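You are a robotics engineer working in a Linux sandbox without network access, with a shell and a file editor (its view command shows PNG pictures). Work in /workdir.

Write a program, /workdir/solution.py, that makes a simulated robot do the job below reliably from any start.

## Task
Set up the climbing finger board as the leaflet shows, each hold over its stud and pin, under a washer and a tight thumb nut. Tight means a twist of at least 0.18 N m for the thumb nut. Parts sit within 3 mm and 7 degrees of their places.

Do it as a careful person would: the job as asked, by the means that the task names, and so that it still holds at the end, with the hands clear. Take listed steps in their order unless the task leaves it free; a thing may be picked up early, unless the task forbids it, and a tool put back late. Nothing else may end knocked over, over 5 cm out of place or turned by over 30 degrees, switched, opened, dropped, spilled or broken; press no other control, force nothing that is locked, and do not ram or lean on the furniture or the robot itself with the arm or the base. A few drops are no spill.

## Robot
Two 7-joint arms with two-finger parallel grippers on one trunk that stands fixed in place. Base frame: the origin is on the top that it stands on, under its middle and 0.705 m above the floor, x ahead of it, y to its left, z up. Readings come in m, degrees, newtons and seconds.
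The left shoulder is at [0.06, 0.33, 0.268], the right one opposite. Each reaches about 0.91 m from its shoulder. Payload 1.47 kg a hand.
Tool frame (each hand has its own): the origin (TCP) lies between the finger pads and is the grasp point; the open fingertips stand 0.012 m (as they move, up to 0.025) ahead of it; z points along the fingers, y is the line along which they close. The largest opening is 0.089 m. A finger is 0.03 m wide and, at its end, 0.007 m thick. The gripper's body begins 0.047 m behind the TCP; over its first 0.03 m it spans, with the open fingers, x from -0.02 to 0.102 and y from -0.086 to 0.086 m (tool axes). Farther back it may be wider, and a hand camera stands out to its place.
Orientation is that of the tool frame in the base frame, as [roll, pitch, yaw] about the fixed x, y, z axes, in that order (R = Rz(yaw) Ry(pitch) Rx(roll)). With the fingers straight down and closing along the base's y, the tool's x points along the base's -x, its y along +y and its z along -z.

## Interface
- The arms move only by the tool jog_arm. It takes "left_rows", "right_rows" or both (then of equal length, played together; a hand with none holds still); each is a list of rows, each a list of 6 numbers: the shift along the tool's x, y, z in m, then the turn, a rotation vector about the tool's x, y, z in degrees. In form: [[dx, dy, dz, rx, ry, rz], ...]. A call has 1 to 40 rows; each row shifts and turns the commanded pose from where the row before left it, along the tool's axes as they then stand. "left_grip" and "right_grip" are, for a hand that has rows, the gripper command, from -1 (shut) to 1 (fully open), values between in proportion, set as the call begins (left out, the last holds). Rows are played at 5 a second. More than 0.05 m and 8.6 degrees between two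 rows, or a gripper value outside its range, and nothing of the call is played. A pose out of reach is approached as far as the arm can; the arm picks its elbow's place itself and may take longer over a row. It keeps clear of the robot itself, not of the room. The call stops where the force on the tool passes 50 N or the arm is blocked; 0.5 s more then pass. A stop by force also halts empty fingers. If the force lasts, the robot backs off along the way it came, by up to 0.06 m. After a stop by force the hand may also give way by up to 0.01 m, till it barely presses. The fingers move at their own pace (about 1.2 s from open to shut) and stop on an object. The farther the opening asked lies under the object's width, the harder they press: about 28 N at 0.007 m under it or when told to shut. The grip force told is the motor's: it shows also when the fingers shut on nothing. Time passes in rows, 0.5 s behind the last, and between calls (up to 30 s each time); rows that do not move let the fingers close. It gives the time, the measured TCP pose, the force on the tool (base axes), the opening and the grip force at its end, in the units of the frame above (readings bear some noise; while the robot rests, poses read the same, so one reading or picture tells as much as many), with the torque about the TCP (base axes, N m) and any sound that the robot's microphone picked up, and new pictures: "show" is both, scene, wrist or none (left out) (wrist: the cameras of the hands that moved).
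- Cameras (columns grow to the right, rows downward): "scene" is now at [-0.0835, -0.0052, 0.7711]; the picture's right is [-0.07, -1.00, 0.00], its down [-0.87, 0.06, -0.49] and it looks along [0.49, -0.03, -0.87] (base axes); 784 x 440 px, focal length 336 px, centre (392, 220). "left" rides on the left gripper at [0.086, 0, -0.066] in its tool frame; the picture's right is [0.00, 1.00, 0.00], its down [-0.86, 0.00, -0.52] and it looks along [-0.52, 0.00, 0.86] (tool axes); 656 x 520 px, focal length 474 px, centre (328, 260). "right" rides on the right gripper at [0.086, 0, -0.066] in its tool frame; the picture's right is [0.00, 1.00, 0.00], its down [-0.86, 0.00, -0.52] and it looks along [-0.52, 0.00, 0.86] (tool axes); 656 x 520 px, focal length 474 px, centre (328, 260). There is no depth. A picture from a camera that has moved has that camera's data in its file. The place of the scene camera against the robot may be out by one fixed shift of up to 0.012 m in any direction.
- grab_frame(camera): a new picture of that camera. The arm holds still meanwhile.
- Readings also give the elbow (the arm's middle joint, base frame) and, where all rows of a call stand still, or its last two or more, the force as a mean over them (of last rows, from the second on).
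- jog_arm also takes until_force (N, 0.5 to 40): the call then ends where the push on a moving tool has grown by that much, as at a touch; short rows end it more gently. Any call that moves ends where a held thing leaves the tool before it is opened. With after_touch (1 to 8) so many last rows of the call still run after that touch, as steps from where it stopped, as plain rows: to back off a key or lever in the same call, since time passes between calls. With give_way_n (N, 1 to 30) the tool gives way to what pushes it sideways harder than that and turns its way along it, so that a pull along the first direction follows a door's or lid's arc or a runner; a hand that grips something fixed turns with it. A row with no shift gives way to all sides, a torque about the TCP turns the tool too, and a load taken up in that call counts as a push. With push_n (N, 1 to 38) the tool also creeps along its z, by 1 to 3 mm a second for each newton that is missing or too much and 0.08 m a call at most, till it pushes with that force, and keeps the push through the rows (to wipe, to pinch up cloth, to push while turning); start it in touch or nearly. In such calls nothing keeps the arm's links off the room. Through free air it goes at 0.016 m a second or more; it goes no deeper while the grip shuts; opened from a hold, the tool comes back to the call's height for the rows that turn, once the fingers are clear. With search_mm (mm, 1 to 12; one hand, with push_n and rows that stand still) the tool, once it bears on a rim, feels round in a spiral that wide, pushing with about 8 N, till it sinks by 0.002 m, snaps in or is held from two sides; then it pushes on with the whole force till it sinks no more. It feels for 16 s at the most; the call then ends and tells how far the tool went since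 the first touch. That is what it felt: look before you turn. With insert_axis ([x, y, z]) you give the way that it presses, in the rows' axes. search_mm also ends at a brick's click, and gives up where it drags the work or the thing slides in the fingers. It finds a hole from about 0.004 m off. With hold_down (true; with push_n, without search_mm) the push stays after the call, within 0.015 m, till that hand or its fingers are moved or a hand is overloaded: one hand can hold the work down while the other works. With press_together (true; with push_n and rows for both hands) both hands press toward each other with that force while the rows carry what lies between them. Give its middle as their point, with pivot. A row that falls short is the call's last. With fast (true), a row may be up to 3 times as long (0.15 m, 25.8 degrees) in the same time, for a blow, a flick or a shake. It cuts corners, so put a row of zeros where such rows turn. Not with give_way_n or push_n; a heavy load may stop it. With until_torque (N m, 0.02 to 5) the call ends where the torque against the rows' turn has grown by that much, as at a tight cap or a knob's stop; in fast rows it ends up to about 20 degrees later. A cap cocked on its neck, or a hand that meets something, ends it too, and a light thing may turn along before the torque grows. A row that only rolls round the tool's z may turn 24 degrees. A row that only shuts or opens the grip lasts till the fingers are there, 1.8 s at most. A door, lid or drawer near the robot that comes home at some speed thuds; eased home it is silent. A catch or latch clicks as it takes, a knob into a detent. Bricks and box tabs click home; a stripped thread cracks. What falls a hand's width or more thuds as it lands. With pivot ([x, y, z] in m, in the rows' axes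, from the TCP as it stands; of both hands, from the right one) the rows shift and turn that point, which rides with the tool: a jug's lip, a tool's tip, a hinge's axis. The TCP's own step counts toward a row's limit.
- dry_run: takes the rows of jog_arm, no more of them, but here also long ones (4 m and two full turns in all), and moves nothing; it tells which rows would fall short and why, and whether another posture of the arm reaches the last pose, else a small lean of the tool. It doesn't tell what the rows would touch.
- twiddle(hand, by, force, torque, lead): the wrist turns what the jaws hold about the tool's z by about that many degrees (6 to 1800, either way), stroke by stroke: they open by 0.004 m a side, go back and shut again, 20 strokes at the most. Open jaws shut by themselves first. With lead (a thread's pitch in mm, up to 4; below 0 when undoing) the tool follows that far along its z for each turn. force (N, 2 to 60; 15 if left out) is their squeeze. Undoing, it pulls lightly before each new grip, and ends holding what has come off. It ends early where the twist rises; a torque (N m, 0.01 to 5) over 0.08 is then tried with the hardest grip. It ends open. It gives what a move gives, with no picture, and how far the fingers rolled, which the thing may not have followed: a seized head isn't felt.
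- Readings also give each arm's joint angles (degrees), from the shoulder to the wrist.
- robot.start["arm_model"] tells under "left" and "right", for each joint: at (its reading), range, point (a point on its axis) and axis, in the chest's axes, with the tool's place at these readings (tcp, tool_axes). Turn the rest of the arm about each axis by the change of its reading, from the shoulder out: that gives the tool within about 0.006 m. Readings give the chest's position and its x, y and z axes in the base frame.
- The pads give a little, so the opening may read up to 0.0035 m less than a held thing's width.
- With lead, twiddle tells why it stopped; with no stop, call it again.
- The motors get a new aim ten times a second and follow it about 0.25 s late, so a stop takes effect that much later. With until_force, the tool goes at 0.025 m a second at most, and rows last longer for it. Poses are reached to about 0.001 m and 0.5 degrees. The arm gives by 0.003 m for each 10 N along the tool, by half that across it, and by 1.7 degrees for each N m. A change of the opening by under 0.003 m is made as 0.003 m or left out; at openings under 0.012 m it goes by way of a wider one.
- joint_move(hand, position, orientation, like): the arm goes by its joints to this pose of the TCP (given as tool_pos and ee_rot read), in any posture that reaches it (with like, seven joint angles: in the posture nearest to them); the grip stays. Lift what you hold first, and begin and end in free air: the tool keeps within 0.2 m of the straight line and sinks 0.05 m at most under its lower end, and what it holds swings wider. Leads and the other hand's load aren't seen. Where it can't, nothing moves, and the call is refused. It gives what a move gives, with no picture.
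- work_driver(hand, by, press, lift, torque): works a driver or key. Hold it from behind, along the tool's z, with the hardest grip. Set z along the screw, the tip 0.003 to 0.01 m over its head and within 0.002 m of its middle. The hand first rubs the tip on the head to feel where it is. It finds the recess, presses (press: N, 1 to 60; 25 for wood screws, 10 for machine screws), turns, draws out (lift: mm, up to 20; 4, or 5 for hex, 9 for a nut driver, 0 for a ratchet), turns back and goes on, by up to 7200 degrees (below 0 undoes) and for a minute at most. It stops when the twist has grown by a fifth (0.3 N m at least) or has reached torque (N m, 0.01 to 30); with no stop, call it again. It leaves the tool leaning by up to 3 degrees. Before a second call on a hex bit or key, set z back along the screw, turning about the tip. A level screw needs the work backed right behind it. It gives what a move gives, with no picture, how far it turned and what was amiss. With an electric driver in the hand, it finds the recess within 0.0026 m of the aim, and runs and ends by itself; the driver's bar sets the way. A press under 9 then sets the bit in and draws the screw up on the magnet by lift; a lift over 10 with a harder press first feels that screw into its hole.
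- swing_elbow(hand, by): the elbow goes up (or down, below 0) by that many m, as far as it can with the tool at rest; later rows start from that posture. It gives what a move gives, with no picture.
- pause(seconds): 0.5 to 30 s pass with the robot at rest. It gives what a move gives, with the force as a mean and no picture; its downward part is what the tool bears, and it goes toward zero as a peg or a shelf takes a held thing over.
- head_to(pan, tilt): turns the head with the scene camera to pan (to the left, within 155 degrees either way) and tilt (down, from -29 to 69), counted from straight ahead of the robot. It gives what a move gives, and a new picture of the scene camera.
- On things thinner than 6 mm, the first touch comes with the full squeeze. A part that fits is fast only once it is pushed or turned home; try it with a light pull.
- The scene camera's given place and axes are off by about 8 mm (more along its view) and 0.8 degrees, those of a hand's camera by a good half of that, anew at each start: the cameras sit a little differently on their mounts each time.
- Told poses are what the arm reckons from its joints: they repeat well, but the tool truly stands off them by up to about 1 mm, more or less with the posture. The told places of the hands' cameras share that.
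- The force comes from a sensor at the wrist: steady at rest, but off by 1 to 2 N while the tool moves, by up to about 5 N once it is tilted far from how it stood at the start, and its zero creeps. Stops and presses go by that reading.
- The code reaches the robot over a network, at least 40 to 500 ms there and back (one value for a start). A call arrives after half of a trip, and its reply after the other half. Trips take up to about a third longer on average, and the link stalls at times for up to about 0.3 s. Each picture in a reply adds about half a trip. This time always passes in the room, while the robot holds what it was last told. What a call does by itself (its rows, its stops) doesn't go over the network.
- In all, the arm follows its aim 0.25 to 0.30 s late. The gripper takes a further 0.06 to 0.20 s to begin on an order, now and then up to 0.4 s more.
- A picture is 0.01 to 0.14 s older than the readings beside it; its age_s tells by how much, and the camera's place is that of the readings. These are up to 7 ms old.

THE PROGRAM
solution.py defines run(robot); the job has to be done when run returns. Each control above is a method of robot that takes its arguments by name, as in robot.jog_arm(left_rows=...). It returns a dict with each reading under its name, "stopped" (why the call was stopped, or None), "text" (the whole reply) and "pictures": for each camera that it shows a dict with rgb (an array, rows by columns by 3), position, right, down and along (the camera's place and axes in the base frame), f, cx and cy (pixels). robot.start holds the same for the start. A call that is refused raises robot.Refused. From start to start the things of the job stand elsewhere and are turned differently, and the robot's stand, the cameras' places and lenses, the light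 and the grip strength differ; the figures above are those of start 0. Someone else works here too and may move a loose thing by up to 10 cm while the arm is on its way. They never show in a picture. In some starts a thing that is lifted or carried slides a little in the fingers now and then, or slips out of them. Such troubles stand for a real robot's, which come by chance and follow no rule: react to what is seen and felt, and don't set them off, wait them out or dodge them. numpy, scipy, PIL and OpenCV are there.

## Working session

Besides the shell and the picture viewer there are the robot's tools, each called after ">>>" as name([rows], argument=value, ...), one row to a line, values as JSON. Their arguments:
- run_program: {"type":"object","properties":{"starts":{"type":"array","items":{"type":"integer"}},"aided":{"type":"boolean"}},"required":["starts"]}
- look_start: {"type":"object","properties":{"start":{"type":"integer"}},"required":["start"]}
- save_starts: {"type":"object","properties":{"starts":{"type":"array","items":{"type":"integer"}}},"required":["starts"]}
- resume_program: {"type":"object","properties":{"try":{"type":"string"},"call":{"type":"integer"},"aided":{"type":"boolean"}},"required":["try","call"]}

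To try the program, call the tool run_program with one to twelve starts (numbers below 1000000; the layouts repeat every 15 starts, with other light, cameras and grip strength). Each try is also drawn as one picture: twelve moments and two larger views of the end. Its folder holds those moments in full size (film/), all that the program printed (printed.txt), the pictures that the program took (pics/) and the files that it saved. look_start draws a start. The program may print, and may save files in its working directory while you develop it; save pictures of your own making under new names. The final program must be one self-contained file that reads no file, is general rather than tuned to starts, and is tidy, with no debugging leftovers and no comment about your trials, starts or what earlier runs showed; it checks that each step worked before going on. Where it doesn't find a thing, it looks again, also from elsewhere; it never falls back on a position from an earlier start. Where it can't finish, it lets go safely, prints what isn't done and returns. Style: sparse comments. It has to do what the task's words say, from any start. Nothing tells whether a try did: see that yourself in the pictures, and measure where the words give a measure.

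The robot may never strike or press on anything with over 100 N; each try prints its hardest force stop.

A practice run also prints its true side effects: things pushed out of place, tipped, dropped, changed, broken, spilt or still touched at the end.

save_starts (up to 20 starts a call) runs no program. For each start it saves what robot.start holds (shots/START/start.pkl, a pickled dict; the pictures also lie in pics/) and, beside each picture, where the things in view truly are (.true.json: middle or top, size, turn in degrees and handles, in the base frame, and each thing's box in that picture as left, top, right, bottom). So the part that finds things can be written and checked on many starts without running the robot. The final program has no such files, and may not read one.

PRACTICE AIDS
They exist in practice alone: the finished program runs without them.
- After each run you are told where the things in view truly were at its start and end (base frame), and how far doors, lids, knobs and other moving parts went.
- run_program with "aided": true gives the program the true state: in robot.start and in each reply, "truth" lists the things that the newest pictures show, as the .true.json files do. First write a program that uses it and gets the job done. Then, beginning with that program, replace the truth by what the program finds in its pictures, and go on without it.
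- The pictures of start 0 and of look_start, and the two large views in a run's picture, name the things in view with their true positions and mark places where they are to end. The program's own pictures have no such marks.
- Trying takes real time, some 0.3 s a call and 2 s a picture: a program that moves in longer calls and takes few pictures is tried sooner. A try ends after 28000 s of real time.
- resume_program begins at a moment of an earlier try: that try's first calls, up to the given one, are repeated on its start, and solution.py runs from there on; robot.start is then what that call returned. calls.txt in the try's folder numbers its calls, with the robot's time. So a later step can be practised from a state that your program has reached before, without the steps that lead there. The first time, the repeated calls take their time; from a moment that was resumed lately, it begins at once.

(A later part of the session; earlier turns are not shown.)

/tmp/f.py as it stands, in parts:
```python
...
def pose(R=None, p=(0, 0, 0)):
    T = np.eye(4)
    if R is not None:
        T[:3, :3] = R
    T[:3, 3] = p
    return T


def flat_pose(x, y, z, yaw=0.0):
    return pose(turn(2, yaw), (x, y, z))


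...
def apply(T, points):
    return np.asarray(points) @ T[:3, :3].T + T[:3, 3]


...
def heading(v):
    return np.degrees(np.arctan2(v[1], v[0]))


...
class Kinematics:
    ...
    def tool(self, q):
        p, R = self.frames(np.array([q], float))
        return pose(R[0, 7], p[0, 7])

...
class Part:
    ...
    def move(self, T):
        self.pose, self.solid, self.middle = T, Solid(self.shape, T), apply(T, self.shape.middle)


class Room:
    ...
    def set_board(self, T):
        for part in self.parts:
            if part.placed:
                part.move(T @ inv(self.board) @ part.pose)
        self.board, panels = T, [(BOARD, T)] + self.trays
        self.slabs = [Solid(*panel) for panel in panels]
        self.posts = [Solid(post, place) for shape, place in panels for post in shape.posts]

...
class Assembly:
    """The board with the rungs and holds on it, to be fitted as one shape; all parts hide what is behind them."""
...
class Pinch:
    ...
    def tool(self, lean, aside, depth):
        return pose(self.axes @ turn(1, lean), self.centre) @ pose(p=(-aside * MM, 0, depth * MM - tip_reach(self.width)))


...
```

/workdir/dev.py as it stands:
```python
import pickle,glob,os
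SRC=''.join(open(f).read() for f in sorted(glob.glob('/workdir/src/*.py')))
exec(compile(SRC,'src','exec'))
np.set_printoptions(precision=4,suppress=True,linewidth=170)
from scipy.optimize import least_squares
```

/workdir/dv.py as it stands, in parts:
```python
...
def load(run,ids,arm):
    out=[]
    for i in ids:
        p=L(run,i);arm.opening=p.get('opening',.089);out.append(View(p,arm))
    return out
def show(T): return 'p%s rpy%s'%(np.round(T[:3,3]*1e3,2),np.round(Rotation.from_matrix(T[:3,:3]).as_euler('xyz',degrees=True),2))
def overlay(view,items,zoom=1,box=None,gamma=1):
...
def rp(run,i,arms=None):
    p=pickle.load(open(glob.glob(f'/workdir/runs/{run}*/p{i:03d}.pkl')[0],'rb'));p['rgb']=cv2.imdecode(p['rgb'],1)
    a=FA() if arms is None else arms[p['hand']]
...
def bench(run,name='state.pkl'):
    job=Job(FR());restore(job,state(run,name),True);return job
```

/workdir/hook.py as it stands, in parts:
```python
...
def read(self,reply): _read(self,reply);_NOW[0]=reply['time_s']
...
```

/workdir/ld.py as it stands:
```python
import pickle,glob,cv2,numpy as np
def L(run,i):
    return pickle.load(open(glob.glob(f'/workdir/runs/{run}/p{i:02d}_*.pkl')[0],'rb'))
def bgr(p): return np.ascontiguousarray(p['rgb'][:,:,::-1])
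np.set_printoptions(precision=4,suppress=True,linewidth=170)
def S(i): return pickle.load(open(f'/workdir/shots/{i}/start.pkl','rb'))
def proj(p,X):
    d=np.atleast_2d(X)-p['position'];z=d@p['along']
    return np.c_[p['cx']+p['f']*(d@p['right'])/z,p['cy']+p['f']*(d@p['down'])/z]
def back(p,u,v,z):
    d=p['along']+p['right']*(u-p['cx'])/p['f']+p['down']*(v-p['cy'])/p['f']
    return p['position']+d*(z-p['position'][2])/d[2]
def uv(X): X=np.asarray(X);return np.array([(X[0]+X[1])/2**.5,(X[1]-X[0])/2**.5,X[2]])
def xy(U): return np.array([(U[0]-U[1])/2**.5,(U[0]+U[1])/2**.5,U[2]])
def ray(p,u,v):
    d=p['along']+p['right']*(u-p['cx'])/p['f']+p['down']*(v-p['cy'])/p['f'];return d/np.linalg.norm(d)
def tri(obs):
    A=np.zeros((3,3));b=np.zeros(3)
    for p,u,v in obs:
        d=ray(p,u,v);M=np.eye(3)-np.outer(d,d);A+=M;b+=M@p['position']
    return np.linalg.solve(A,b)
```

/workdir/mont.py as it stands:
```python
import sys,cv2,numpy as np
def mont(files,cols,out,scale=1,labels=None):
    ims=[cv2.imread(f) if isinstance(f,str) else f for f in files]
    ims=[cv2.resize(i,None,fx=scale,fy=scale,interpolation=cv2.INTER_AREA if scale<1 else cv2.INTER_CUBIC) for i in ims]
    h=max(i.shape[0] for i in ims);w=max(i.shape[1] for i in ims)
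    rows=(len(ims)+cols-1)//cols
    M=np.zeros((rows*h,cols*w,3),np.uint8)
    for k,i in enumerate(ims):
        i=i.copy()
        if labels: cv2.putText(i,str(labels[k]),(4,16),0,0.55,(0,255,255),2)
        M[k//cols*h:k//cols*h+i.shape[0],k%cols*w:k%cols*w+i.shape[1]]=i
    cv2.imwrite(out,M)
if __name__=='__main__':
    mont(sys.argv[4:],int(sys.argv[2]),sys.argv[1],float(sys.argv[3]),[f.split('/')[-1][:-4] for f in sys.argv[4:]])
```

```bash
cd /workdir && cat src/j_job.py; cat dv.py ldstate.py lg.sh
```

```text
# ---------------------------------------------------------------- doing the job

PITCH = 1.25    # mm
TIGHT = 0.27    # N m
SQUEEZE = 10 * MM
ATTEMPTS = 12


def entry_level(shape):
    """The height at which a part first meets what it goes on or into."""
    return BOARD_TOP if shape is PEG else DOWEL_TOP if shape in RUNGS.values() else STUD_TOP


def lined_up(shape, T, goal):
    """The goal; for a round part that is at T, with the spin that it has."""
    return pose(swing(T[:3, 2], goal[:3, 2]) @ T[:3, :3], goal[:3, 3]) if shape.round else goal


def sits_at(shape, T, goal):
    """Whether a part at T is at the goal; a nut may be anywhere on its thread."""
    off = inv(goal) @ T
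    turned = angle_between(off[:3, 2], UP) if shape.round else turn_between(off, np.eye(4))
    if shape.reversible:
        turned = min(turned, 180 - turned)
    x, y, z = apply(off, shape.middle) - shape.middle
    return turned < 6 and np.hypot(x, y) < 2.7 * MM and -2.5 * MM < z < 2.5 * MM + NUT_START * (shape is NUT)


def seen_at(shape, goal, views):
    """The part's pose, if the pictures show such a part at the goal."""
    guesses = [goal @ flat_pose(0, 0, 0, spin) for spin in ((0, 10, 20) if shape is NUT else (0,))]
    found = best_fit(shape, guesses, views, doubts=(2, 2, 2, 3, 3, 10), reaches=(8, 5, 3, 2))
    note('seen_at', shape.name, show(inv(goal) @ found.pose), 'sc %.2f h %.2f seen %.2f' % (found.score, found.holes, found.seen))  #D
    near = np.abs(apply(found.pose, shape.middle) - apply(goal, shape.middle))[2] < 2.5 * MM
    return found.pose if found.score > 0.5 and near and sits_at(shape, found.pose, goal) else None


class Job(Bench):
    def __init__(self, robot):
        super().__init__(robot)
        self.done = {}    # the part of each finished step

    def on_board(self, part):
        return self.room.on_board(part.middle)

    def plan_with(self, parts, make):
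        """The best plan that make(planner, limit) gives for one of the parts, with the nearer arm if it can."""
        nearest = self.nearest_arm(parts[0].middle)
        for arm in (nearest, nearest.other):
            arm.other.park()
            best = None
            for part in parts:
                if not best or best.cost > 4:
                    best = make(Planner(self.room, arm, part), best.cost if best else np.inf) or best
            if best:
                return best
        return None

    def plan_aside(self, parts, away_from=None):
        shape = parts[0].shape
        return (self.plan_with(parts, lambda planner, limit: planner.aside(righting_tilts(shape), away_from, limit))
                or self.plan_with(parts, lambda planner, limit: planner.aside([(0, 90)], away_from, limit)))

    def choose(self, shape, target):
        """The next move toward the target: straight there, by way of a better grasp, or to clear the way."""
        others = [part for kind in STOCK if kind is not shape for part in self.loose(kind)]
        for stray in filter(self.on_board, others):
            plan = self.plan_aside([stray], apply(self.room.board, target[:3, 3]))
            if plan:
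                return plan
        reach = lambda part: np.linalg.norm(self.nearest_arm(part.middle).kin.shoulder[:2] - part.middle[:2])
        parts = sorted(self.loose(shape),
                       key=lambda part: reach(part) - 0.3 * abs(part.pose[2, 2]) + 0.1 * len(part.failures))
        for group in filter(None, (list(filter(self.on_board, parts)), parts)):
            plan = self.plan_with(group, lambda planner, limit: planner.direct(target, limit))
            if plan and not plan.part.moved:
                plan = Planner(self.room, plan.arm, plan.part).aside(righting_tilts(shape), limit=plan.cost - 2.5) or plan
            plan = plan or self.plan_aside(group)
            if plan:
                return plan
        crowding = [(other.solid.gap(part.middle) - 0.6 * other.middle[2], other, part)
                    for part in parts for other in others + parts if other is not part]
        for gap, other, part in sorted(crowding, key=lambda entry: entry[0]):
            plan = gap < 0.07 and self.plan_aside([other], part.middle)
            if plan:
                return plan
        raise Lost(f"no grasp reaches the {shape.name}")

    def look_past_pegs(self, arm):
        """A picture without the places where a peg in the board could be taken for the one that is handled."""
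        view = arm.look()
        for part in self.room.parts:
            if part.placed and part.shape is PEG:
                view.cover(PEG.bodies, part.pose)
        return view

    def track(self, part, views):
        """Refines the part's pose from close by, and checks that the last picture still shows it there."""
        shape = part.shape
        found = refit(shape, part.pose, views, (3, 3, 0.6, 6, 6, 8), (12, 8, 5, 3, 2))
        last = fit(shape, found.pose, views[-1:], (0.5, 0.5, 0.5, 2, 2, 2), reaches=(3, 2))
        moved = np.linalg.norm(apply(found.pose, shape.middle) - part.middle)
        note('track', part.shape.name, show(found.pose), 'sc %.2f h %.2f seen %.2f last %.2f moved %.1f turn %.1f' % (found.score, found.holes, found.seen, last.score, moved * 1e3, turn_between(found.pose, part.pose)))  #D
        if last.score < 0.33 or moved > (5 if found.convincing else 2.5) * MM:
            raise Trouble(f"the {shape.name} is not where it was")
        part.move(found.pose)

    def pick(self, plan):
        arm, part = plan.arm, plan.part
        self.take_turn(arm)
        T = part.pose @ plan.tool
        arm.go(arm.raised(T), [T])
        views = [arm.look()]
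        self.track(part, views)
        T = part.pose @ plan.tool
        top = apply(part.pose, part.shape.points)[:, 2].max()
        near = shifted(T, approach(T) * (top + 6 * MM - fingertips(T, plan.width)[:, 2].min()))
        arm.must_jog(near, step=0.005, opening=plan.opening, until_force=6)
        self.track(part, views + [arm.look()])
        T, unloaded = part.pose @ plan.tool, arm.force
        way = approach(T) * distance(T, near)
        arm.must_jog(shifted(T, way), T, step=0.003, until_force=6)
        arm.set_opening(plan.width - SQUEEZE)
        note('closed %.1f of %.1f' % (arm.opening * 1e3, plan.width * 1e3), 'F', arm.force, show(inv(T) @ arm.tcp))  #D
        if not -5 * MM < arm.opening - plan.width < 3 * MM:
            arm.set_opening(plan.opening)
            raise Trouble(f"the fingers missed the {part.shape.name}")
        gripped = arm.tcp
        arm.load, arm.grip = part, pose(p=(inv(gripped) @ T)[:3, 3] * (1, 0, 1)) @ inv(plan.tool)
        for _ in range(3):
            if arm.jog(shifted(gripped, way), step=0.003, until_force=6) or unloaded[2] - arm.force[2] > 3:
                break
        note('lifted', arm.force - unloaded)  #D
        if unloaded[2] - arm.force[2] > 3 or distance(arm.tcp, gripped) < 5 * MM:
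            arm.jog(gripped, step=0.003)
            self.let_go(arm, plan.opening)
            raise Trouble(f"the {part.shape.name} does not come free")
        arm.rise()

    def sight_load(self, arm, view):
        """Sees how the part sits in the fingers, where it may have slid, most likely downward."""
        shape, up, across = arm.load.shape, approach(arm.tcp), arm.tcp[:3, 1]
        axes, spin = np.c_[np.cross(across, up), across, up], 1 if shape.round else 4
        held, back = arm.tcp @ arm.grip @ pose(p=shape.middle), pose(p=-shape.middle)
        slides = [nudged(held, np.r_[axes @ (x, 0, z) * MM, across * np.radians(tilt)]) @ back
                  for x, z in ((0, 0), (0, -3), (0, -7), (-5, 0), (5, 0)) for tilt in (-12, 0, 12)]
        fits = [fit(shape, held @ back, [view], (1, 0.4, 0.5, 1, 3, spin), axes)]
        fits += [fit(shape, T, [view], (1, 0.4, 1.5, 1.5, 8, spin), axes) for T in slides]

        def belief(found):
            x, _, z = (apply(found.pose, shape.middle) - held[:3, 3]) @ axes / MM
            return found.merit - 0.03 * abs(x) - max(0.04 * z, -0.012 * z) - 0.003 * turn_between(found.pose, held)

        found = max(fits, key=lambda f: belief(f) + 0.03 * (f is fits[0]))
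        for f in {fits[0]: 0, found: 0}: note('in hand', shape.name, (apply(f.pose, shape.middle) - held[:3, 3]) @ axes * 1e3, np.degrees(rotvec(f.pose[:3, :3] @ held[:3, :3].T)) @ axes, 'sc %.2f h %.2f seen %.2f open %.1f' % (f.score, f.holes, f.seen, arm.opening * 1e3))  #D
        if found.convincing or found is fits[0] and found.score > 0.4:
            arm.grip = inv(arm.tcp) @ found.pose
        arm.load.move(arm.tcp @ arm.grip)

    def tool_for(self, arm, goal, above=0.0):
        return shifted(lined_up(arm.load.shape, arm.tcp @ arm.grip, goal), UP * above) @ inv(arm.grip)

    def bring(self, plan, above):
        """Carries the part to about that height over its goal."""
        arm, T = plan.arm, plan.goal @ plan.tool
        arm.go(arm.raised(T, arm.load, arm.grip), [T])
        if not arm.jog(shifted(T, UP * above), step=0.005, until_force=4):
            arm.must_jog(shifted(arm.tcp, UP * 0.006))

    def let_go(self, arm, opening):
        part, arm.load = arm.load, None
        part.move(arm.tcp @ arm.grip)
        part.doubted = True
        arm.set_opening(opening)
        arm.must_jog(shifted(arm.tcp, approach(arm.tcp) * 0.03), step=0.006)

    def set_aside(self, plan):
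        arm = plan.arm
        self.bring(plan, 0.012)
        self.sight_load(arm, arm.look())
        arm.must_jog(self.tool_for(arm, plan.goal, 0.012))
        arm.jog(self.tool_for(arm, plan.goal, -2 * MM), step=0.0012, until_force=3)
        plan.part.moved = True
        self.let_go(arm, plan.release)

    def press_home(self, arm, level):
        """Pushes straight down to the level, again after each touch, so that chamfers guide the part."""
        washer, left = arm.load.shape is WASHER, np.inf
        for _ in range(5):
            before, left = left, (arm.tcp @ arm.grip)[2, 3] - level
            note('left %.1f' % (left * 1e3), 'F', arm.force, show(arm.tcp @ arm.grip))  #D
            if left < 2 * MM or before - left < 0.3 * MM:
                break
            arm.jog(shifted(arm.tcp, -UP * (left + 2 * MM * (not washer))), step=0.0016, until_force=3 if washer else 6)
        return (arm.tcp @ arm.grip)[2, 3] - level < 3.2 * MM

    def mount(self, plan):
        arm, shape, room = plan.arm, plan.part.shape, self.room
        place = inv(room.board) @ plan.goal
        above = entry_level(shape) - place[2, 3] + 4 * MM
        self.bring(plan, above)
        for aside in (0, 0, 1.6 * MM, -1.6 * MM):
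            view = self.look_past_pegs(arm)
            self.sight_load(arm, view)
            self.follow_board([view])
            goal = shifted(room.board @ place, np.cross(arm.tcp[:3, 1], UP) * aside)
            if self.board_doubted:
                raise Trouble("the finger board is not where it was")
            if min(room.hand_gaps(self.tool_for(arm, goal), (arm.opening,), arm.load)) < -1.5 * MM:
                raise Trouble(f"the {shape.name} has slid too far in the fingers")
            for _ in range(3):
                if distance(arm.tcp, self.tool_for(arm, goal, above)) > 0.4 * MM:
                    arm.must_jog(self.tool_for(arm, goal, above), step=0.002, rest=1)
            note('aimed', show(inv(shifted(goal, UP * above)) @ arm.tcp @ arm.grip))  #D
            start = arm.tcp
            if self.press_home(arm, goal[2, 3]) and (shape is not WASHER or self.still_level(arm)):
                return self.let_go(arm, plan.release)
            arm.must_jog(shifted(arm.tcp, UP * (start[2, 3] - arm.tcp[2, 3])), step=0.004)
        raise Trouble(f"the {shape.name} does not go home")

    def still_level(self, arm):
        """A washer that met the stud with its face has been tipped in the fingers."""
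        found = fit(WASHER, arm.tcp @ arm.grip, [arm.look()], (1, 1, 1, 3, 3, 1), reaches=(6, 4, 2.5, 2))
        note('level', show(inv(arm.tcp @ arm.grip) @ found.pose), 'sc %.2f h %.2f' % (found.score, found.holes))  #D
        return found.score > 0.35

    def confirm(self, arm, shape, target):
        """The part's pose if the hand's camera shows it at its place on the board while the hand rises."""
        views = [self.look_past_pegs(arm)]
        arm.rise()
        views.append(self.look_past_pegs(arm))
        self.follow_board(views)
        return seen_at(shape, self.room.board @ target, views)

    def straddle(self, nut):
        """Sets open fingers beside two flats of a nut, with the arm free to turn it; returns that arm."""
        def way(arm, pinch):
            T = nut.pose @ pinch.tool(0, 0, pinch.depths[0])
            then = [T @ pose(turn(2, roll)) for roll in (0, 60, 120, 180, 210)]
            return arm.best_posture(arm.raised(T), then)[1], then

        arms = sorted(self.arms, key=lambda arm: distance(arm.tcp, nut.pose))
        for arm in arms:
            arm.other.park()
            arm.rise()
            cost, then = min((way(arm, pinch) for pinch in pinches(NUT)[:12]), key=lambda option: option[0])
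            if cost < np.inf:
                arm.go(arm.raised(then[0]), then)
                arm.must_jog(then[0], step=0.005, opening=0.044, until_force=6)
                note('straddle', arm.q, show(arm.tcp))  #D
                return arm
        raise Trouble("no arm can turn the thumb nut")

    def twist(self, arm, by):
        """Turns the nut between the fingers; returns how far, and whether it stopped at the full torque."""
        rolled = arm.call("twiddle", hand=arm.hand, by=by, lead=PITCH, torque=TIGHT)["fingers rolled"] or 0
        return rolled, "torque asked for" in (arm.stopped or "")

    def screw(self, nut, target):
        """Turns a nut down its stud; returns whether it is tight on its washer."""
        seat = self.room.board @ target
        arm = self.straddle(nut)
        grip, turned, tight = inv(arm.tcp) @ nut.pose, 0.0, False
        needed = (nut.pose[2, 3] - seat[2, 3]) / MM / PITCH * 360
        while not tight and turned < needed + 900:
            rolled, stalled = self.twist(arm, 600)
            turned += max(rolled, 30)
            if stalled:
                rolled, stalled = self.twist(arm, 120)
                turned, tight = turned + rolled, stalled and rolled < 60
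            nut.move(lined_up(NUT, arm.tcp @ grip, shifted(seat, UP * max(needed - turned, 0) / 360 * PITCH * MM)))
            note('turned %.0f of %.0f' % (turned, needed), arm.q, 'gap %.1f' % (arm.gaps(arm.q[None], True)[0] * 1e3), show(arm.tcp))  #D
            if not tight and arm.gaps(arm.q[None], True)[0] < 0.012:
                break
        jammed = tight and turned < needed - 600
        if jammed:
            arm.call("twiddle", hand=arm.hand, by=-max(turned, 90), lead=-PITCH, force=40)
            arm.set_opening(0.044)
        arm.must_jog(shifted(arm.tcp, UP * 0.03), step=0.006)
        seen, again = self.confirm(arm, NUT, target) is not None, nut.tightened
        nut.tightened = tight and not jammed
        return nut.tightened and (seen or again)

    def recover(self):
        """Empties the hands and takes them out from among the parts."""
        for arm in self.arms:
            for _ in range(3):
                try:
                    arm.rise()
                    plan = arm.load and Planner(self.room, arm, arm.load).unload()
                    if plan:
                        self.set_aside(plan)
                    if not arm.load:
                        break
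                except Trouble as trouble:
                    note('RECOVER', trouble)  #D
                    continue
            if arm.load:
                arm.jog(shifted(arm.tcp, -UP * arm.tcp[2, 3]), step=0.004, until_force=4)
                self.let_go(arm, arm.opening + 8 * MM)

    def fetch(self, shape, target):
        """Makes one move toward the target; returns the part if it is then seen there."""
        plan = self.choose(shape, target)
        arm, part, grasp = plan.arm, plan.part, plan.part.pose @ plan.tool
        note('PLAN', part.shape.name, plan.mounts, arm.hand, 'cost %.1f' % plan.cost, show(grasp), '->', show(plan.goal @ plan.tool), 'open %.0f' % (plan.opening * 1e3))  #D
        try:
            self.pick(plan)
            if not plan.mounts:
                return self.set_aside(plan)
            self.mount(plan)
        except Trouble:
            part.doubted = True
            part.failures.append(grasp)
            raise
        T = self.confirm(arm, shape, shifted(target, UP * NUT_START * (shape is NUT)))
        if T is None:
            return None
        part.move(T)
        return part

    def attempt(self, shape, target):
        """Returns the part once it is at the target for good."""
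        self.find_doubted()
        if not self.loose(shape):
            self.hunt(shape)
        there = [part for part in self.loose(shape) if sits_at(shape, part.pose, self.room.board @ target)]
        part = there[0] if there else self.fetch(shape, target)
        if not part:
            return None
        if shape is NUT:
            part.move(lined_up(NUT, part.pose, flat_pose(*part.pose[:3, 3])))
            part.doubted = True
            if not self.screw(part, target):
                return None
        part.move(lined_up(shape, flat_pose(0, 0, 0, heading(part.pose[:, 0])), self.room.board @ target))
        part.placed, part.doubted = True, False
        return part

    def do_step(self, k):
        shape, target = self.steps[k]
        for _ in range(ATTEMPTS):
            try:
                part = self.attempt(shape, target)
            except Lost:
                raise
            except Trouble as trouble:
                note('TROUBLE', trouble)  #D
                self.recover()
                continue
            if part:
                self.done[k] = part
                return
        raise Lost(f"the {shape.name} could not be put in place")

    def inspect(self):
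        """Looks the board over, and reopens the step of each rung or peg that is not seen at its place."""
        views = self.survey_board()
        for k, part in list(self.done.items()):
            if (part.shape is PEG or part.shape in RUNGS.values()) and seen_at(part.shape, part.pose, views) is None:
                part.placed, part.doubted = False, True
                del self.done[k]

    def work(self):
        self.survey()
        self.build()

    def build(self):
        for last in (False, True):
            for k in range(len(self.steps)):
                if k not in self.done:
                    save_state(self, f'state{k}.pkl'); note('STEP', k)  #D
                    self.do_step(k)
            if not last:
                self.inspect()

    def withdraw(self):
        self.recover()
        for arm in self.arms:
            arm.park()

    def undone(self):
        if not self.steps:
            return "the whole set-up"
        return ", ".join(shape.name for k, (shape, _) in enumerate(self.steps) if k not in self.done)


def run(robot):
    job = Job(robot)
    try:
        job.work()
    except Trouble as trouble:
        print(f"Stopped: {trouble}. Not done: {job.undone()}.")
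    try:
        job.withdraw()
    except Trouble as trouble:
        print(f"The arms are not parked: {trouble}.")
    save_state(job)  #D
exec(open('/workdir/dev.py').read())
from ld import L,S,uv,xy
from mont import mont
import time,sys
class FA:
    def __init__(s): s.mount=MOUNT.copy();s.opening=.089;s.calibrated=False;s.room=Room();s.tcp=np.eye(4)
def load(run,ids,arm):
    out=[]
    for i in ids:
        p=L(run,i);arm.opening=p.get('opening',.089);out.append(View(p,arm))
    return out
def show(T): return 'p%s rpy%s'%(np.round(T[:3,3]*1e3,2),np.round(Rotation.from_matrix(T[:3,:3]).as_euler('xyz',degrees=True),2))
def overlay(view,items,zoom=1,box=None,gamma=1):
    im=np.ascontiguousarray(view.rgb[:,:,::-1]);o=np.zeros(2)
    if gamma!=1: im=(255*(im/255.)**gamma).astype(np.uint8)
    if box is not None:
        c=view.project(box[0]) if len(box[0])==3 else np.array(box[0]);o=np.round(c-np.array(box[1:])/2)
        im=cv2.warpAffine(im,np.array([[1,0,-o[0]],[0,1,-o[1]]]),tuple(box[1:]))
    im=cv2.resize(im,None,fx=zoom,fy=zoom,interpolation=cv2.INTER_CUBIC)
    for shape,T in items:
        for P,N,k in shape.edges(apply(inv(T),view.eye),(5 if zoom>2 else 4)/view.scale(apply(T,shape.middle))):
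            if not len(P): continue
            px=view.project(apply(T,P))
            for p,ok in zip(px,view.shows(px)):
                q=(p-o+.5)*zoom-.5
                if np.abs(q).max()<5000: cv2.circle(im,tuple(np.round(q*8).astype(int)),8 if zoom>1.5 else 4,(255,255,0) if ok else (255,0,255),-1,cv2.LINE_AA,3)
    return im
B0=flat_pose(.416,.093,0,45)
def calib(run,ids):
    arm=FA();V=load(run,ids,arm)
    f=fit(BOARD,B0,V,(5,5,1,.1,.1,2),reaches=(20,14,10,6,4,2.5,2,2),calibrate=True);arm.calibrated=True
    for v in V: v.covered=None
    return arm,f,V
def grid(im,low,step,every=20):
    im=np.ascontiguousarray(np.nan_to_num(im)[::-1,:,::-1].astype(np.uint8));h,w=im.shape[:2]
    for g in range(-600,700,every):
        x=int(round((g*MM-low[0])/step));y=h-1-int(round((g*MM-low[1])/step))
        cv2.line(im,(x,0),(x,8),(0,0,255));cv2.putText(im,str(g),(x,18),0,.33,(255,0,0));cv2.line(im,(0,y),(8,y),(0,0,255));cv2.putText(im,str(g),(9,y),0,.33,(255,0,0))
    return im
def mosaic(V,plane,low,high,step):
    st=[]
    for v in V:
        im,ok=v.flattened(plane,low,high,step);im[~ok]=np.nan;st.append(im)
    import warnings;warnings.simplefilter('ignore')
    return grid(np.nanmedian(st,0),low,step)
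def rp(run,i,arms=None):
    p=pickle.load(open(glob.glob(f'/workdir/runs/{run}*/p{i:03d}.pkl')[0],'rb'));p['rgb']=cv2.imdecode(p['rgb'],1)
    a=FA() if arms is None else arms[p['hand']]
    if arms is None: a.mount=p['mount'];a.calibrated=p.get('calibrated',p['board'] is not None);a.room.board=p['board']
    a.opening=p['opening'];a.tcp=p['tcp'];a.load=None;v=View(p,a);v.p=p;return v
def state(run,name='state.pkl'): return pickle.load(open(glob.glob(f'/workdir/runs/{run}*/{name}')[0],'rb'))
BY={s.name:s for s in STOCK}
def pics(run,ids,out='v/a.png',cols=5,scale=.5,items=None):
    ims=[]
    for i in ids:
        v=rp(run,i);ims.append(overlay(v,items) if items else v.rgb[:,:,::-1].copy())
    mont(ims,cols,out,scale,list(ids))
class FR:
    class Refused(Exception): pass
    def __init__(s,i=4): s.start=S(i)
exec(open('/workdir/ldstate.py').read())
def note(*a): pass
def bench(run,name='state.pkl'):
    job=Job(FR());restore(job,state(run,name),True);return job
def restore(job,d,poses=False):
    r=job.room;by={s.name:s for s in [*STOCK,MAT,TRAY]}
    r.leaflet=d['leaflet'];r.parts=[]
    if 'trays' in d: r.trays=[(by[n],T) for n,T in d['trays']]
    else: r.trays=[(TRAY if any(np.allclose(p['back'],s['back']) for p in d['posts']) else MAT,inv(s['back'])) for s in d['slabs'][1:]]
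    r.set_board(d['arms'][0][1])
    for n,T,pl in d['parts']: p=Part(by[n],T);p.placed=pl;r.parts.append(p)
    for a,(m,b,q) in zip(job.arms,d['arms']):
        a.mount,a.calibrated=m,True
        if poses: a.q=q;a.tcp=a.kin.tool(q)
        a.fence()
    job.steps=[(by[n],T) for n,T in d['steps']]
    job.done={k:r.parts[i] for k,i in d.get('done',{}).items()}
    for p,x in zip(r.parts,d.get('doubted',[])): p.doubted=x
#!/bin/bash
# lg.sh run start from to : log lines between call numbers
awk -v a=$3 -v b=$4 '{n=substr($1,2)+0; if(n>=a&&n<=b) print}' /workdir/runs/$1*_start$2/log.txt | sed -E 's/ t[0-9]+ c[0-9]+\]/]/; s/np.float64//g; s/stopped in row ([0-9]+) \((left|right) hand\): /row\1 /; s/the force on the tool changed by as much as was asked[^|]*/TOUCH /; s/(left|right) joints allow a turn about the tool.s z of: \[[^]]*\]//; s/; the commanded pose[^|]*//; s/the twist at the wrist rose to the torque asked for/TIGHT/; s/, .lead.: 1.25, .torque.: 0.27//; s/ +/ /g' | cut -c1-${5:-200}
```

```bash
cd /workdir && cat > t3.py <<'E'
exec(open('dv.py').read())
import re
for run in sys.argv[1:]:
    log=open(glob.glob(f'runs/{run}*/log.txt')[0]).read().splitlines()
    steps={}
    for l in log:
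        m=re.match(r'\[(\d+) p(\d+) .*\] STEP (\d+)',l)
        if m: cur=int(m.group(3))
        m=re.match(r'\[(\d+) p(\d+) .*\] in hand',l)
        if m: steps.setdefault(cur,[]).append(int(m.group(2))-1)
    out=[]
    for k,ids in steps.items():
        job=bench(run,f'state{k}.pkl');i=ids[-1]
        p=pickle.load(open(glob.glob(f'runs/{run}*/p{i:03d}.pkl')[0],'rb'))
        arms={a.hand:a for a in job.arms}
        v=rp(run,i,arms)
        t=time.time()
        B=job.room.board.copy()
        try: B=v.p['board'];job.room.set_board(B)
        except Exception as e: print(e)
        f=fit(Assembly(job.room),flat_pose(*B[:2,3],0,heading(B[:,0])),[v],(4,4,0.7,.05,.05,1.5),reaches=(16,10,6,4,2.5,2))
        tgt=job.steps[k][1][:3,3]
        print(run,k,job.steps[k][0].name,i,'d',np.round((apply(f.pose,tgt)-apply(B,tgt))*1e3,1),'yaw %.2f'%(heading(f.pose[:,0])-heading(B[:,0])),'sc %.2f h %.2f seen %.2f t %.2f'%(f.score,f.holes,f.seen,time.time()-t))
E
python t3.py 016_start15 016_start18 016_start22 2>&1 | tail -70
```

```text
016_start15 0 dark rung 36 d [ 0.1 -0.6  0.1] yaw -0.02 sc 0.62 h 0.98 seen 0.16 t 0.14
016_start15 1 pale rung 41 d [ 0.4 -0.6 -0. ] yaw -0.10 sc 0.80 h 0.98 seen 0.48 t 0.19
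016_start15 2 red hold 46 d [ 0.1 -0.7  0.3] yaw -0.12 sc 0.64 h 0.92 seen 0.37 t 0.20
016_start18 0 dark rung 28 d [ 0.6 -0.3 -0.1] yaw 0.03 sc 0.57 h 0.97 seen 0.14 t 0.12
016_start18 1 pale rung 33 d [ 1.  -0.1 -0.3] yaw 0.01 sc 0.76 h 0.96 seen 0.46 t 0.18
016_start18 2 red hold 38 d [ 0.6 -0.3 -0. ] yaw -0.05 sc 0.59 h 0.88 seen 0.29 t 0.23
016_start18 3 blue hold 43 d [ 0.8 -0.2  0.5] yaw -0.23 sc 0.52 h 0.82 seen 0.34 t 0.22
016_start18 4 yellow hold 48 d [1.  0.  0.1] yaw 0.05 sc 0.69 h 0.99 seen 0.29 t 0.27
016_start18 5 green hold 53 d [ 0.5 -0.7 -0.2] yaw 0.03 sc 0.73 h 0.99 seen 0.22 t 0.31
016_start18 6 washer 58 d [ 2.2 -1.   1.9] yaw 0.25 sc 0.69 h 0.70 seen 0.28 t 0.32
016_start18 7 washer 63 d [1.7 0.1 2.2] yaw -0.02 sc 0.66 h 0.76 seen 0.23 t 0.31
016_start18 8 washer 68 d [ 2.4 -0.4  2.9] yaw 0.12 sc 0.84 h 0.93 seen 0.33 t 0.24
016_start18 9 washer 73 d [1.1 0.1 3.1] yaw -0.01 sc 0.66 h 0.60 seen 0.17 t 0.25
016_start18 10 thumb nut 78 d [ 1.5 -0.   0.8] yaw -0.04 sc 0.59 h 0.47 seen 0.21 t 0.35
016_start18 11 thumb nut 105 d [-0.3  0.  -0.2] yaw -0.29 sc 0.71 h 0.97 seen 0.36 t 0.35
016_start18 12 thumb nut 112 d [0.  1.1 1.4] yaw -0.33 sc 0.76 h 0.91 seen 0.46 t 0.34
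016_start18 13 thumb nut 125 d [0.5 0.  2.5] yaw -0.41 sc 0.79 h 0.94 seen 0.32 t 0.35
016_start18 14 peg 183 d [-1.3  0.1 -0.2] yaw -0.37 sc 0.70 h 0.77 seen 0.61 t 0.42
016_start18 15 peg 208 d [-0.9  0.6  0.3] yaw -0.52 sc 0.75 h 0.78 seen 0.40 t 0.39
016_start18 16 peg 213 d [-0.5  0.8  2.4] yaw -0.43 sc 0.60 h 0.53 seen 0.39 t 0.34
016_start22 0 dark rung 28 d [0.5 0.2 0.3] yaw 0.05 sc 0.72 h 0.98 seen 0.24 t 0.12
016_start22 1 pale rung 33 d [0.2 0.4 0.3] yaw 0.02 sc 0.82 h 0.99 seen 0.48 t 0.18
016_start22 2 red hold 38 d [0.3 0.3 0.5] yaw -0.00 sc 0.62 h 0.91 seen 0.35 t 0.20
016_start22 3 blue hold 43 d [0.1 0.5 0.3] yaw -0.01 sc 0.52 h 0.80 seen 0.22 t 0.26
016_start22 4 yellow hold 48 d [ 0.4 -0.3  0.8] yaw 0.04 sc 0.45 h 0.43 seen 0.45 t 0.24
016_start22 5 green hold 53 d [ 0.6 -0.1  0.4] yaw -0.19 sc 0.75 h 0.94 seen 0.37 t 0.26
016_start22 6 washer 58 d [ 0.4  1.1 -0.5] yaw 0.33 sc 0.50 h 0.58 seen 0.25 t 0.33
016_start22 7 washer 63 d [0.5 1.2 0.2] yaw -0.16 sc 0.50 h 0.45 seen 0.20 t 0.37
016_start22 8 washer 68 d [ 0.4  1.4 -0. ] yaw 0.11 sc 0.73 h 0.88 seen 0.31 t 0.32
016_start22 9 washer 87 d [0.1 1.5 0. ] yaw -0.10 sc 0.70 h 0.80 seen 0.35 t 0.31
016_start22 10 thumb nut 93 d [0.5 1.2 0.2] yaw 0.14 sc 0.61 h 0.70 seen 0.16 t 0.43
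016_start22 11 thumb nut 100 d [ 0.   1.4 -0.2] yaw -0.12 sc 0.62 h 0.81 seen 0.20 t 0.44
```

```bash
cd /workdir && cat > t4.py <<'E'
exec(open('dv.py').read())
ims=[]
for run,k,i in [('016_start18',6,58),('016_start18',8,68),('016_start22',4,48),('016_start22',6,58)]:
    job=bench(run,f'state{k}.pkl');arms={a.hand:a for a in job.arms}
    v=rp(run,i,arms);B=v.p['board'];job.room.set_board(B)
    ld=[p for p in job.room.parts if p.shape.name==v.p['load'] and not p.placed][0];ld.move(v.tool@v.p['grip'])
    A=Assembly(job.room)
    f=fit(A,flat_pose(*B[:2,3],0,heading(B[:,0])),[v],(4,4,0.7,.05,.05,1.5),reaches=(16,10,6,4,2.5,2))
    print(run,k,show(inv(B)@f.pose),f.score,f.holes,f.seen)
    ims.append(overlay(v,[(A,f.pose)],zoom=1.4,gamma=.8))
cv2.imwrite('v/a.png',np.vstack([np.hstack(ims[:2]),np.hstack(ims[2:])]))
E
python t4.py
```

```text
016_start18 6 p[ 1.04 -1.76  1.86] rpy[-0.01  0.02  0.26] 0.7616694526581029 0.7876876520511358 0.265814696485623
016_start18 8 p[ 1.34 -1.76  2.99] rpy[-0.03 -0.06  0.12] 0.902683554555258 0.9538753299139457 0.31338178708849934
016_start22 4 p[ 0.01 -0.43  0.91] rpy[ 0.04 -0.02  0.07] 0.8413747327572473 0.9693487645287123 0.2822164948453608
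016_start22 6 p[ 1.32  1.13 -0.56] rpy[-0.01  0.03  0.35] 0.5516745610154128 0.6339797702441393 0.23260494537090282
```

View /workdir/v/a.png

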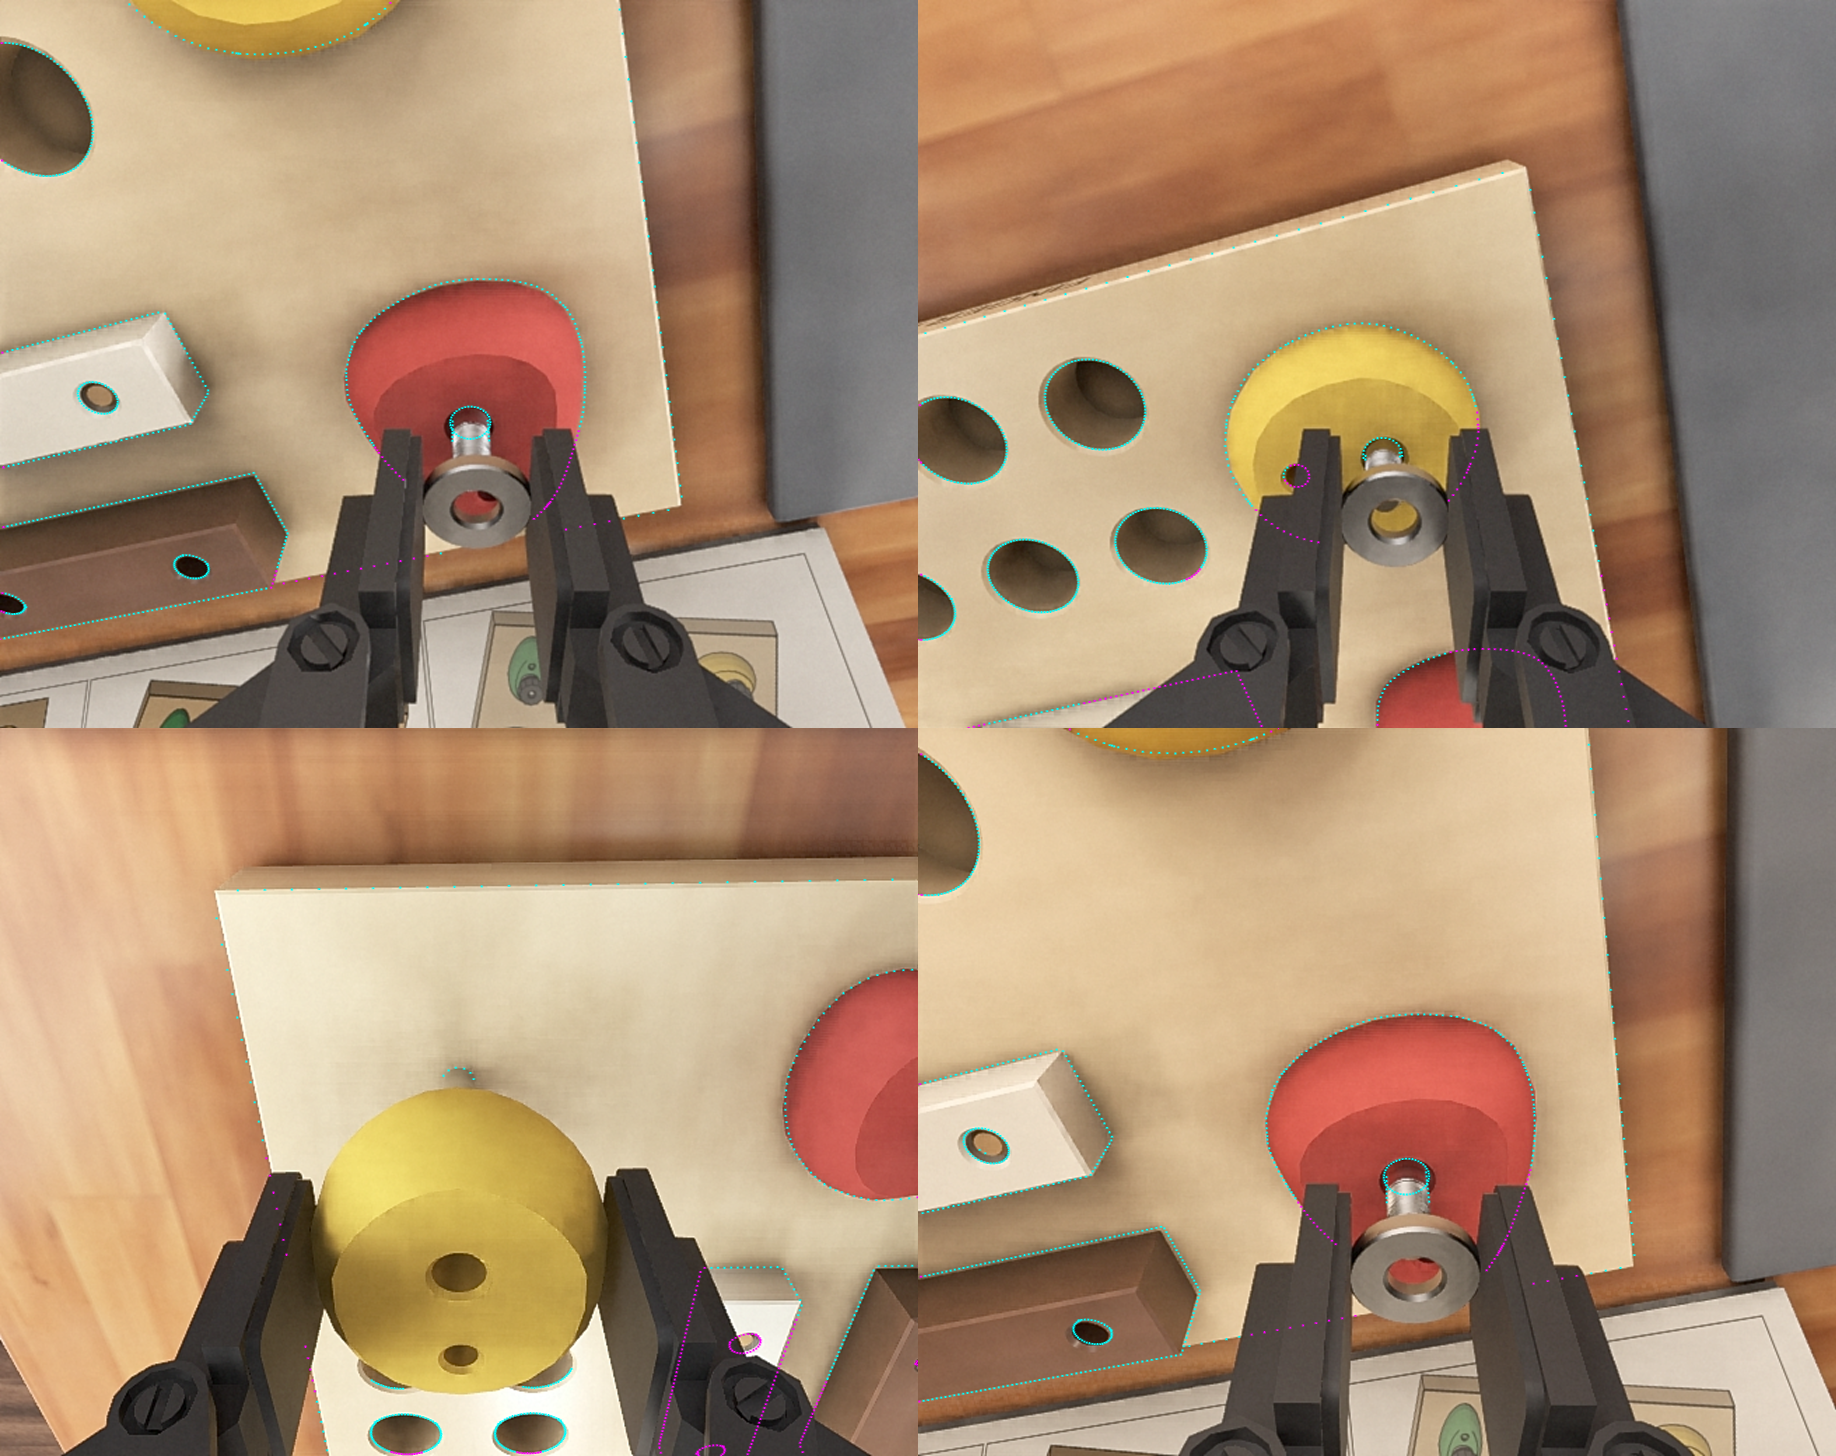

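```bash
cd /workdir && cp -r src src_bak3 && cat > solution.py <<'E'
exec(open('/workdir/dev.py').read());exec(open('/workdir/hook.py').read())
_run=run
def run(robot):
    _run(robot)
E
cp solution.py devsol.py
```

```text
(no output)
```

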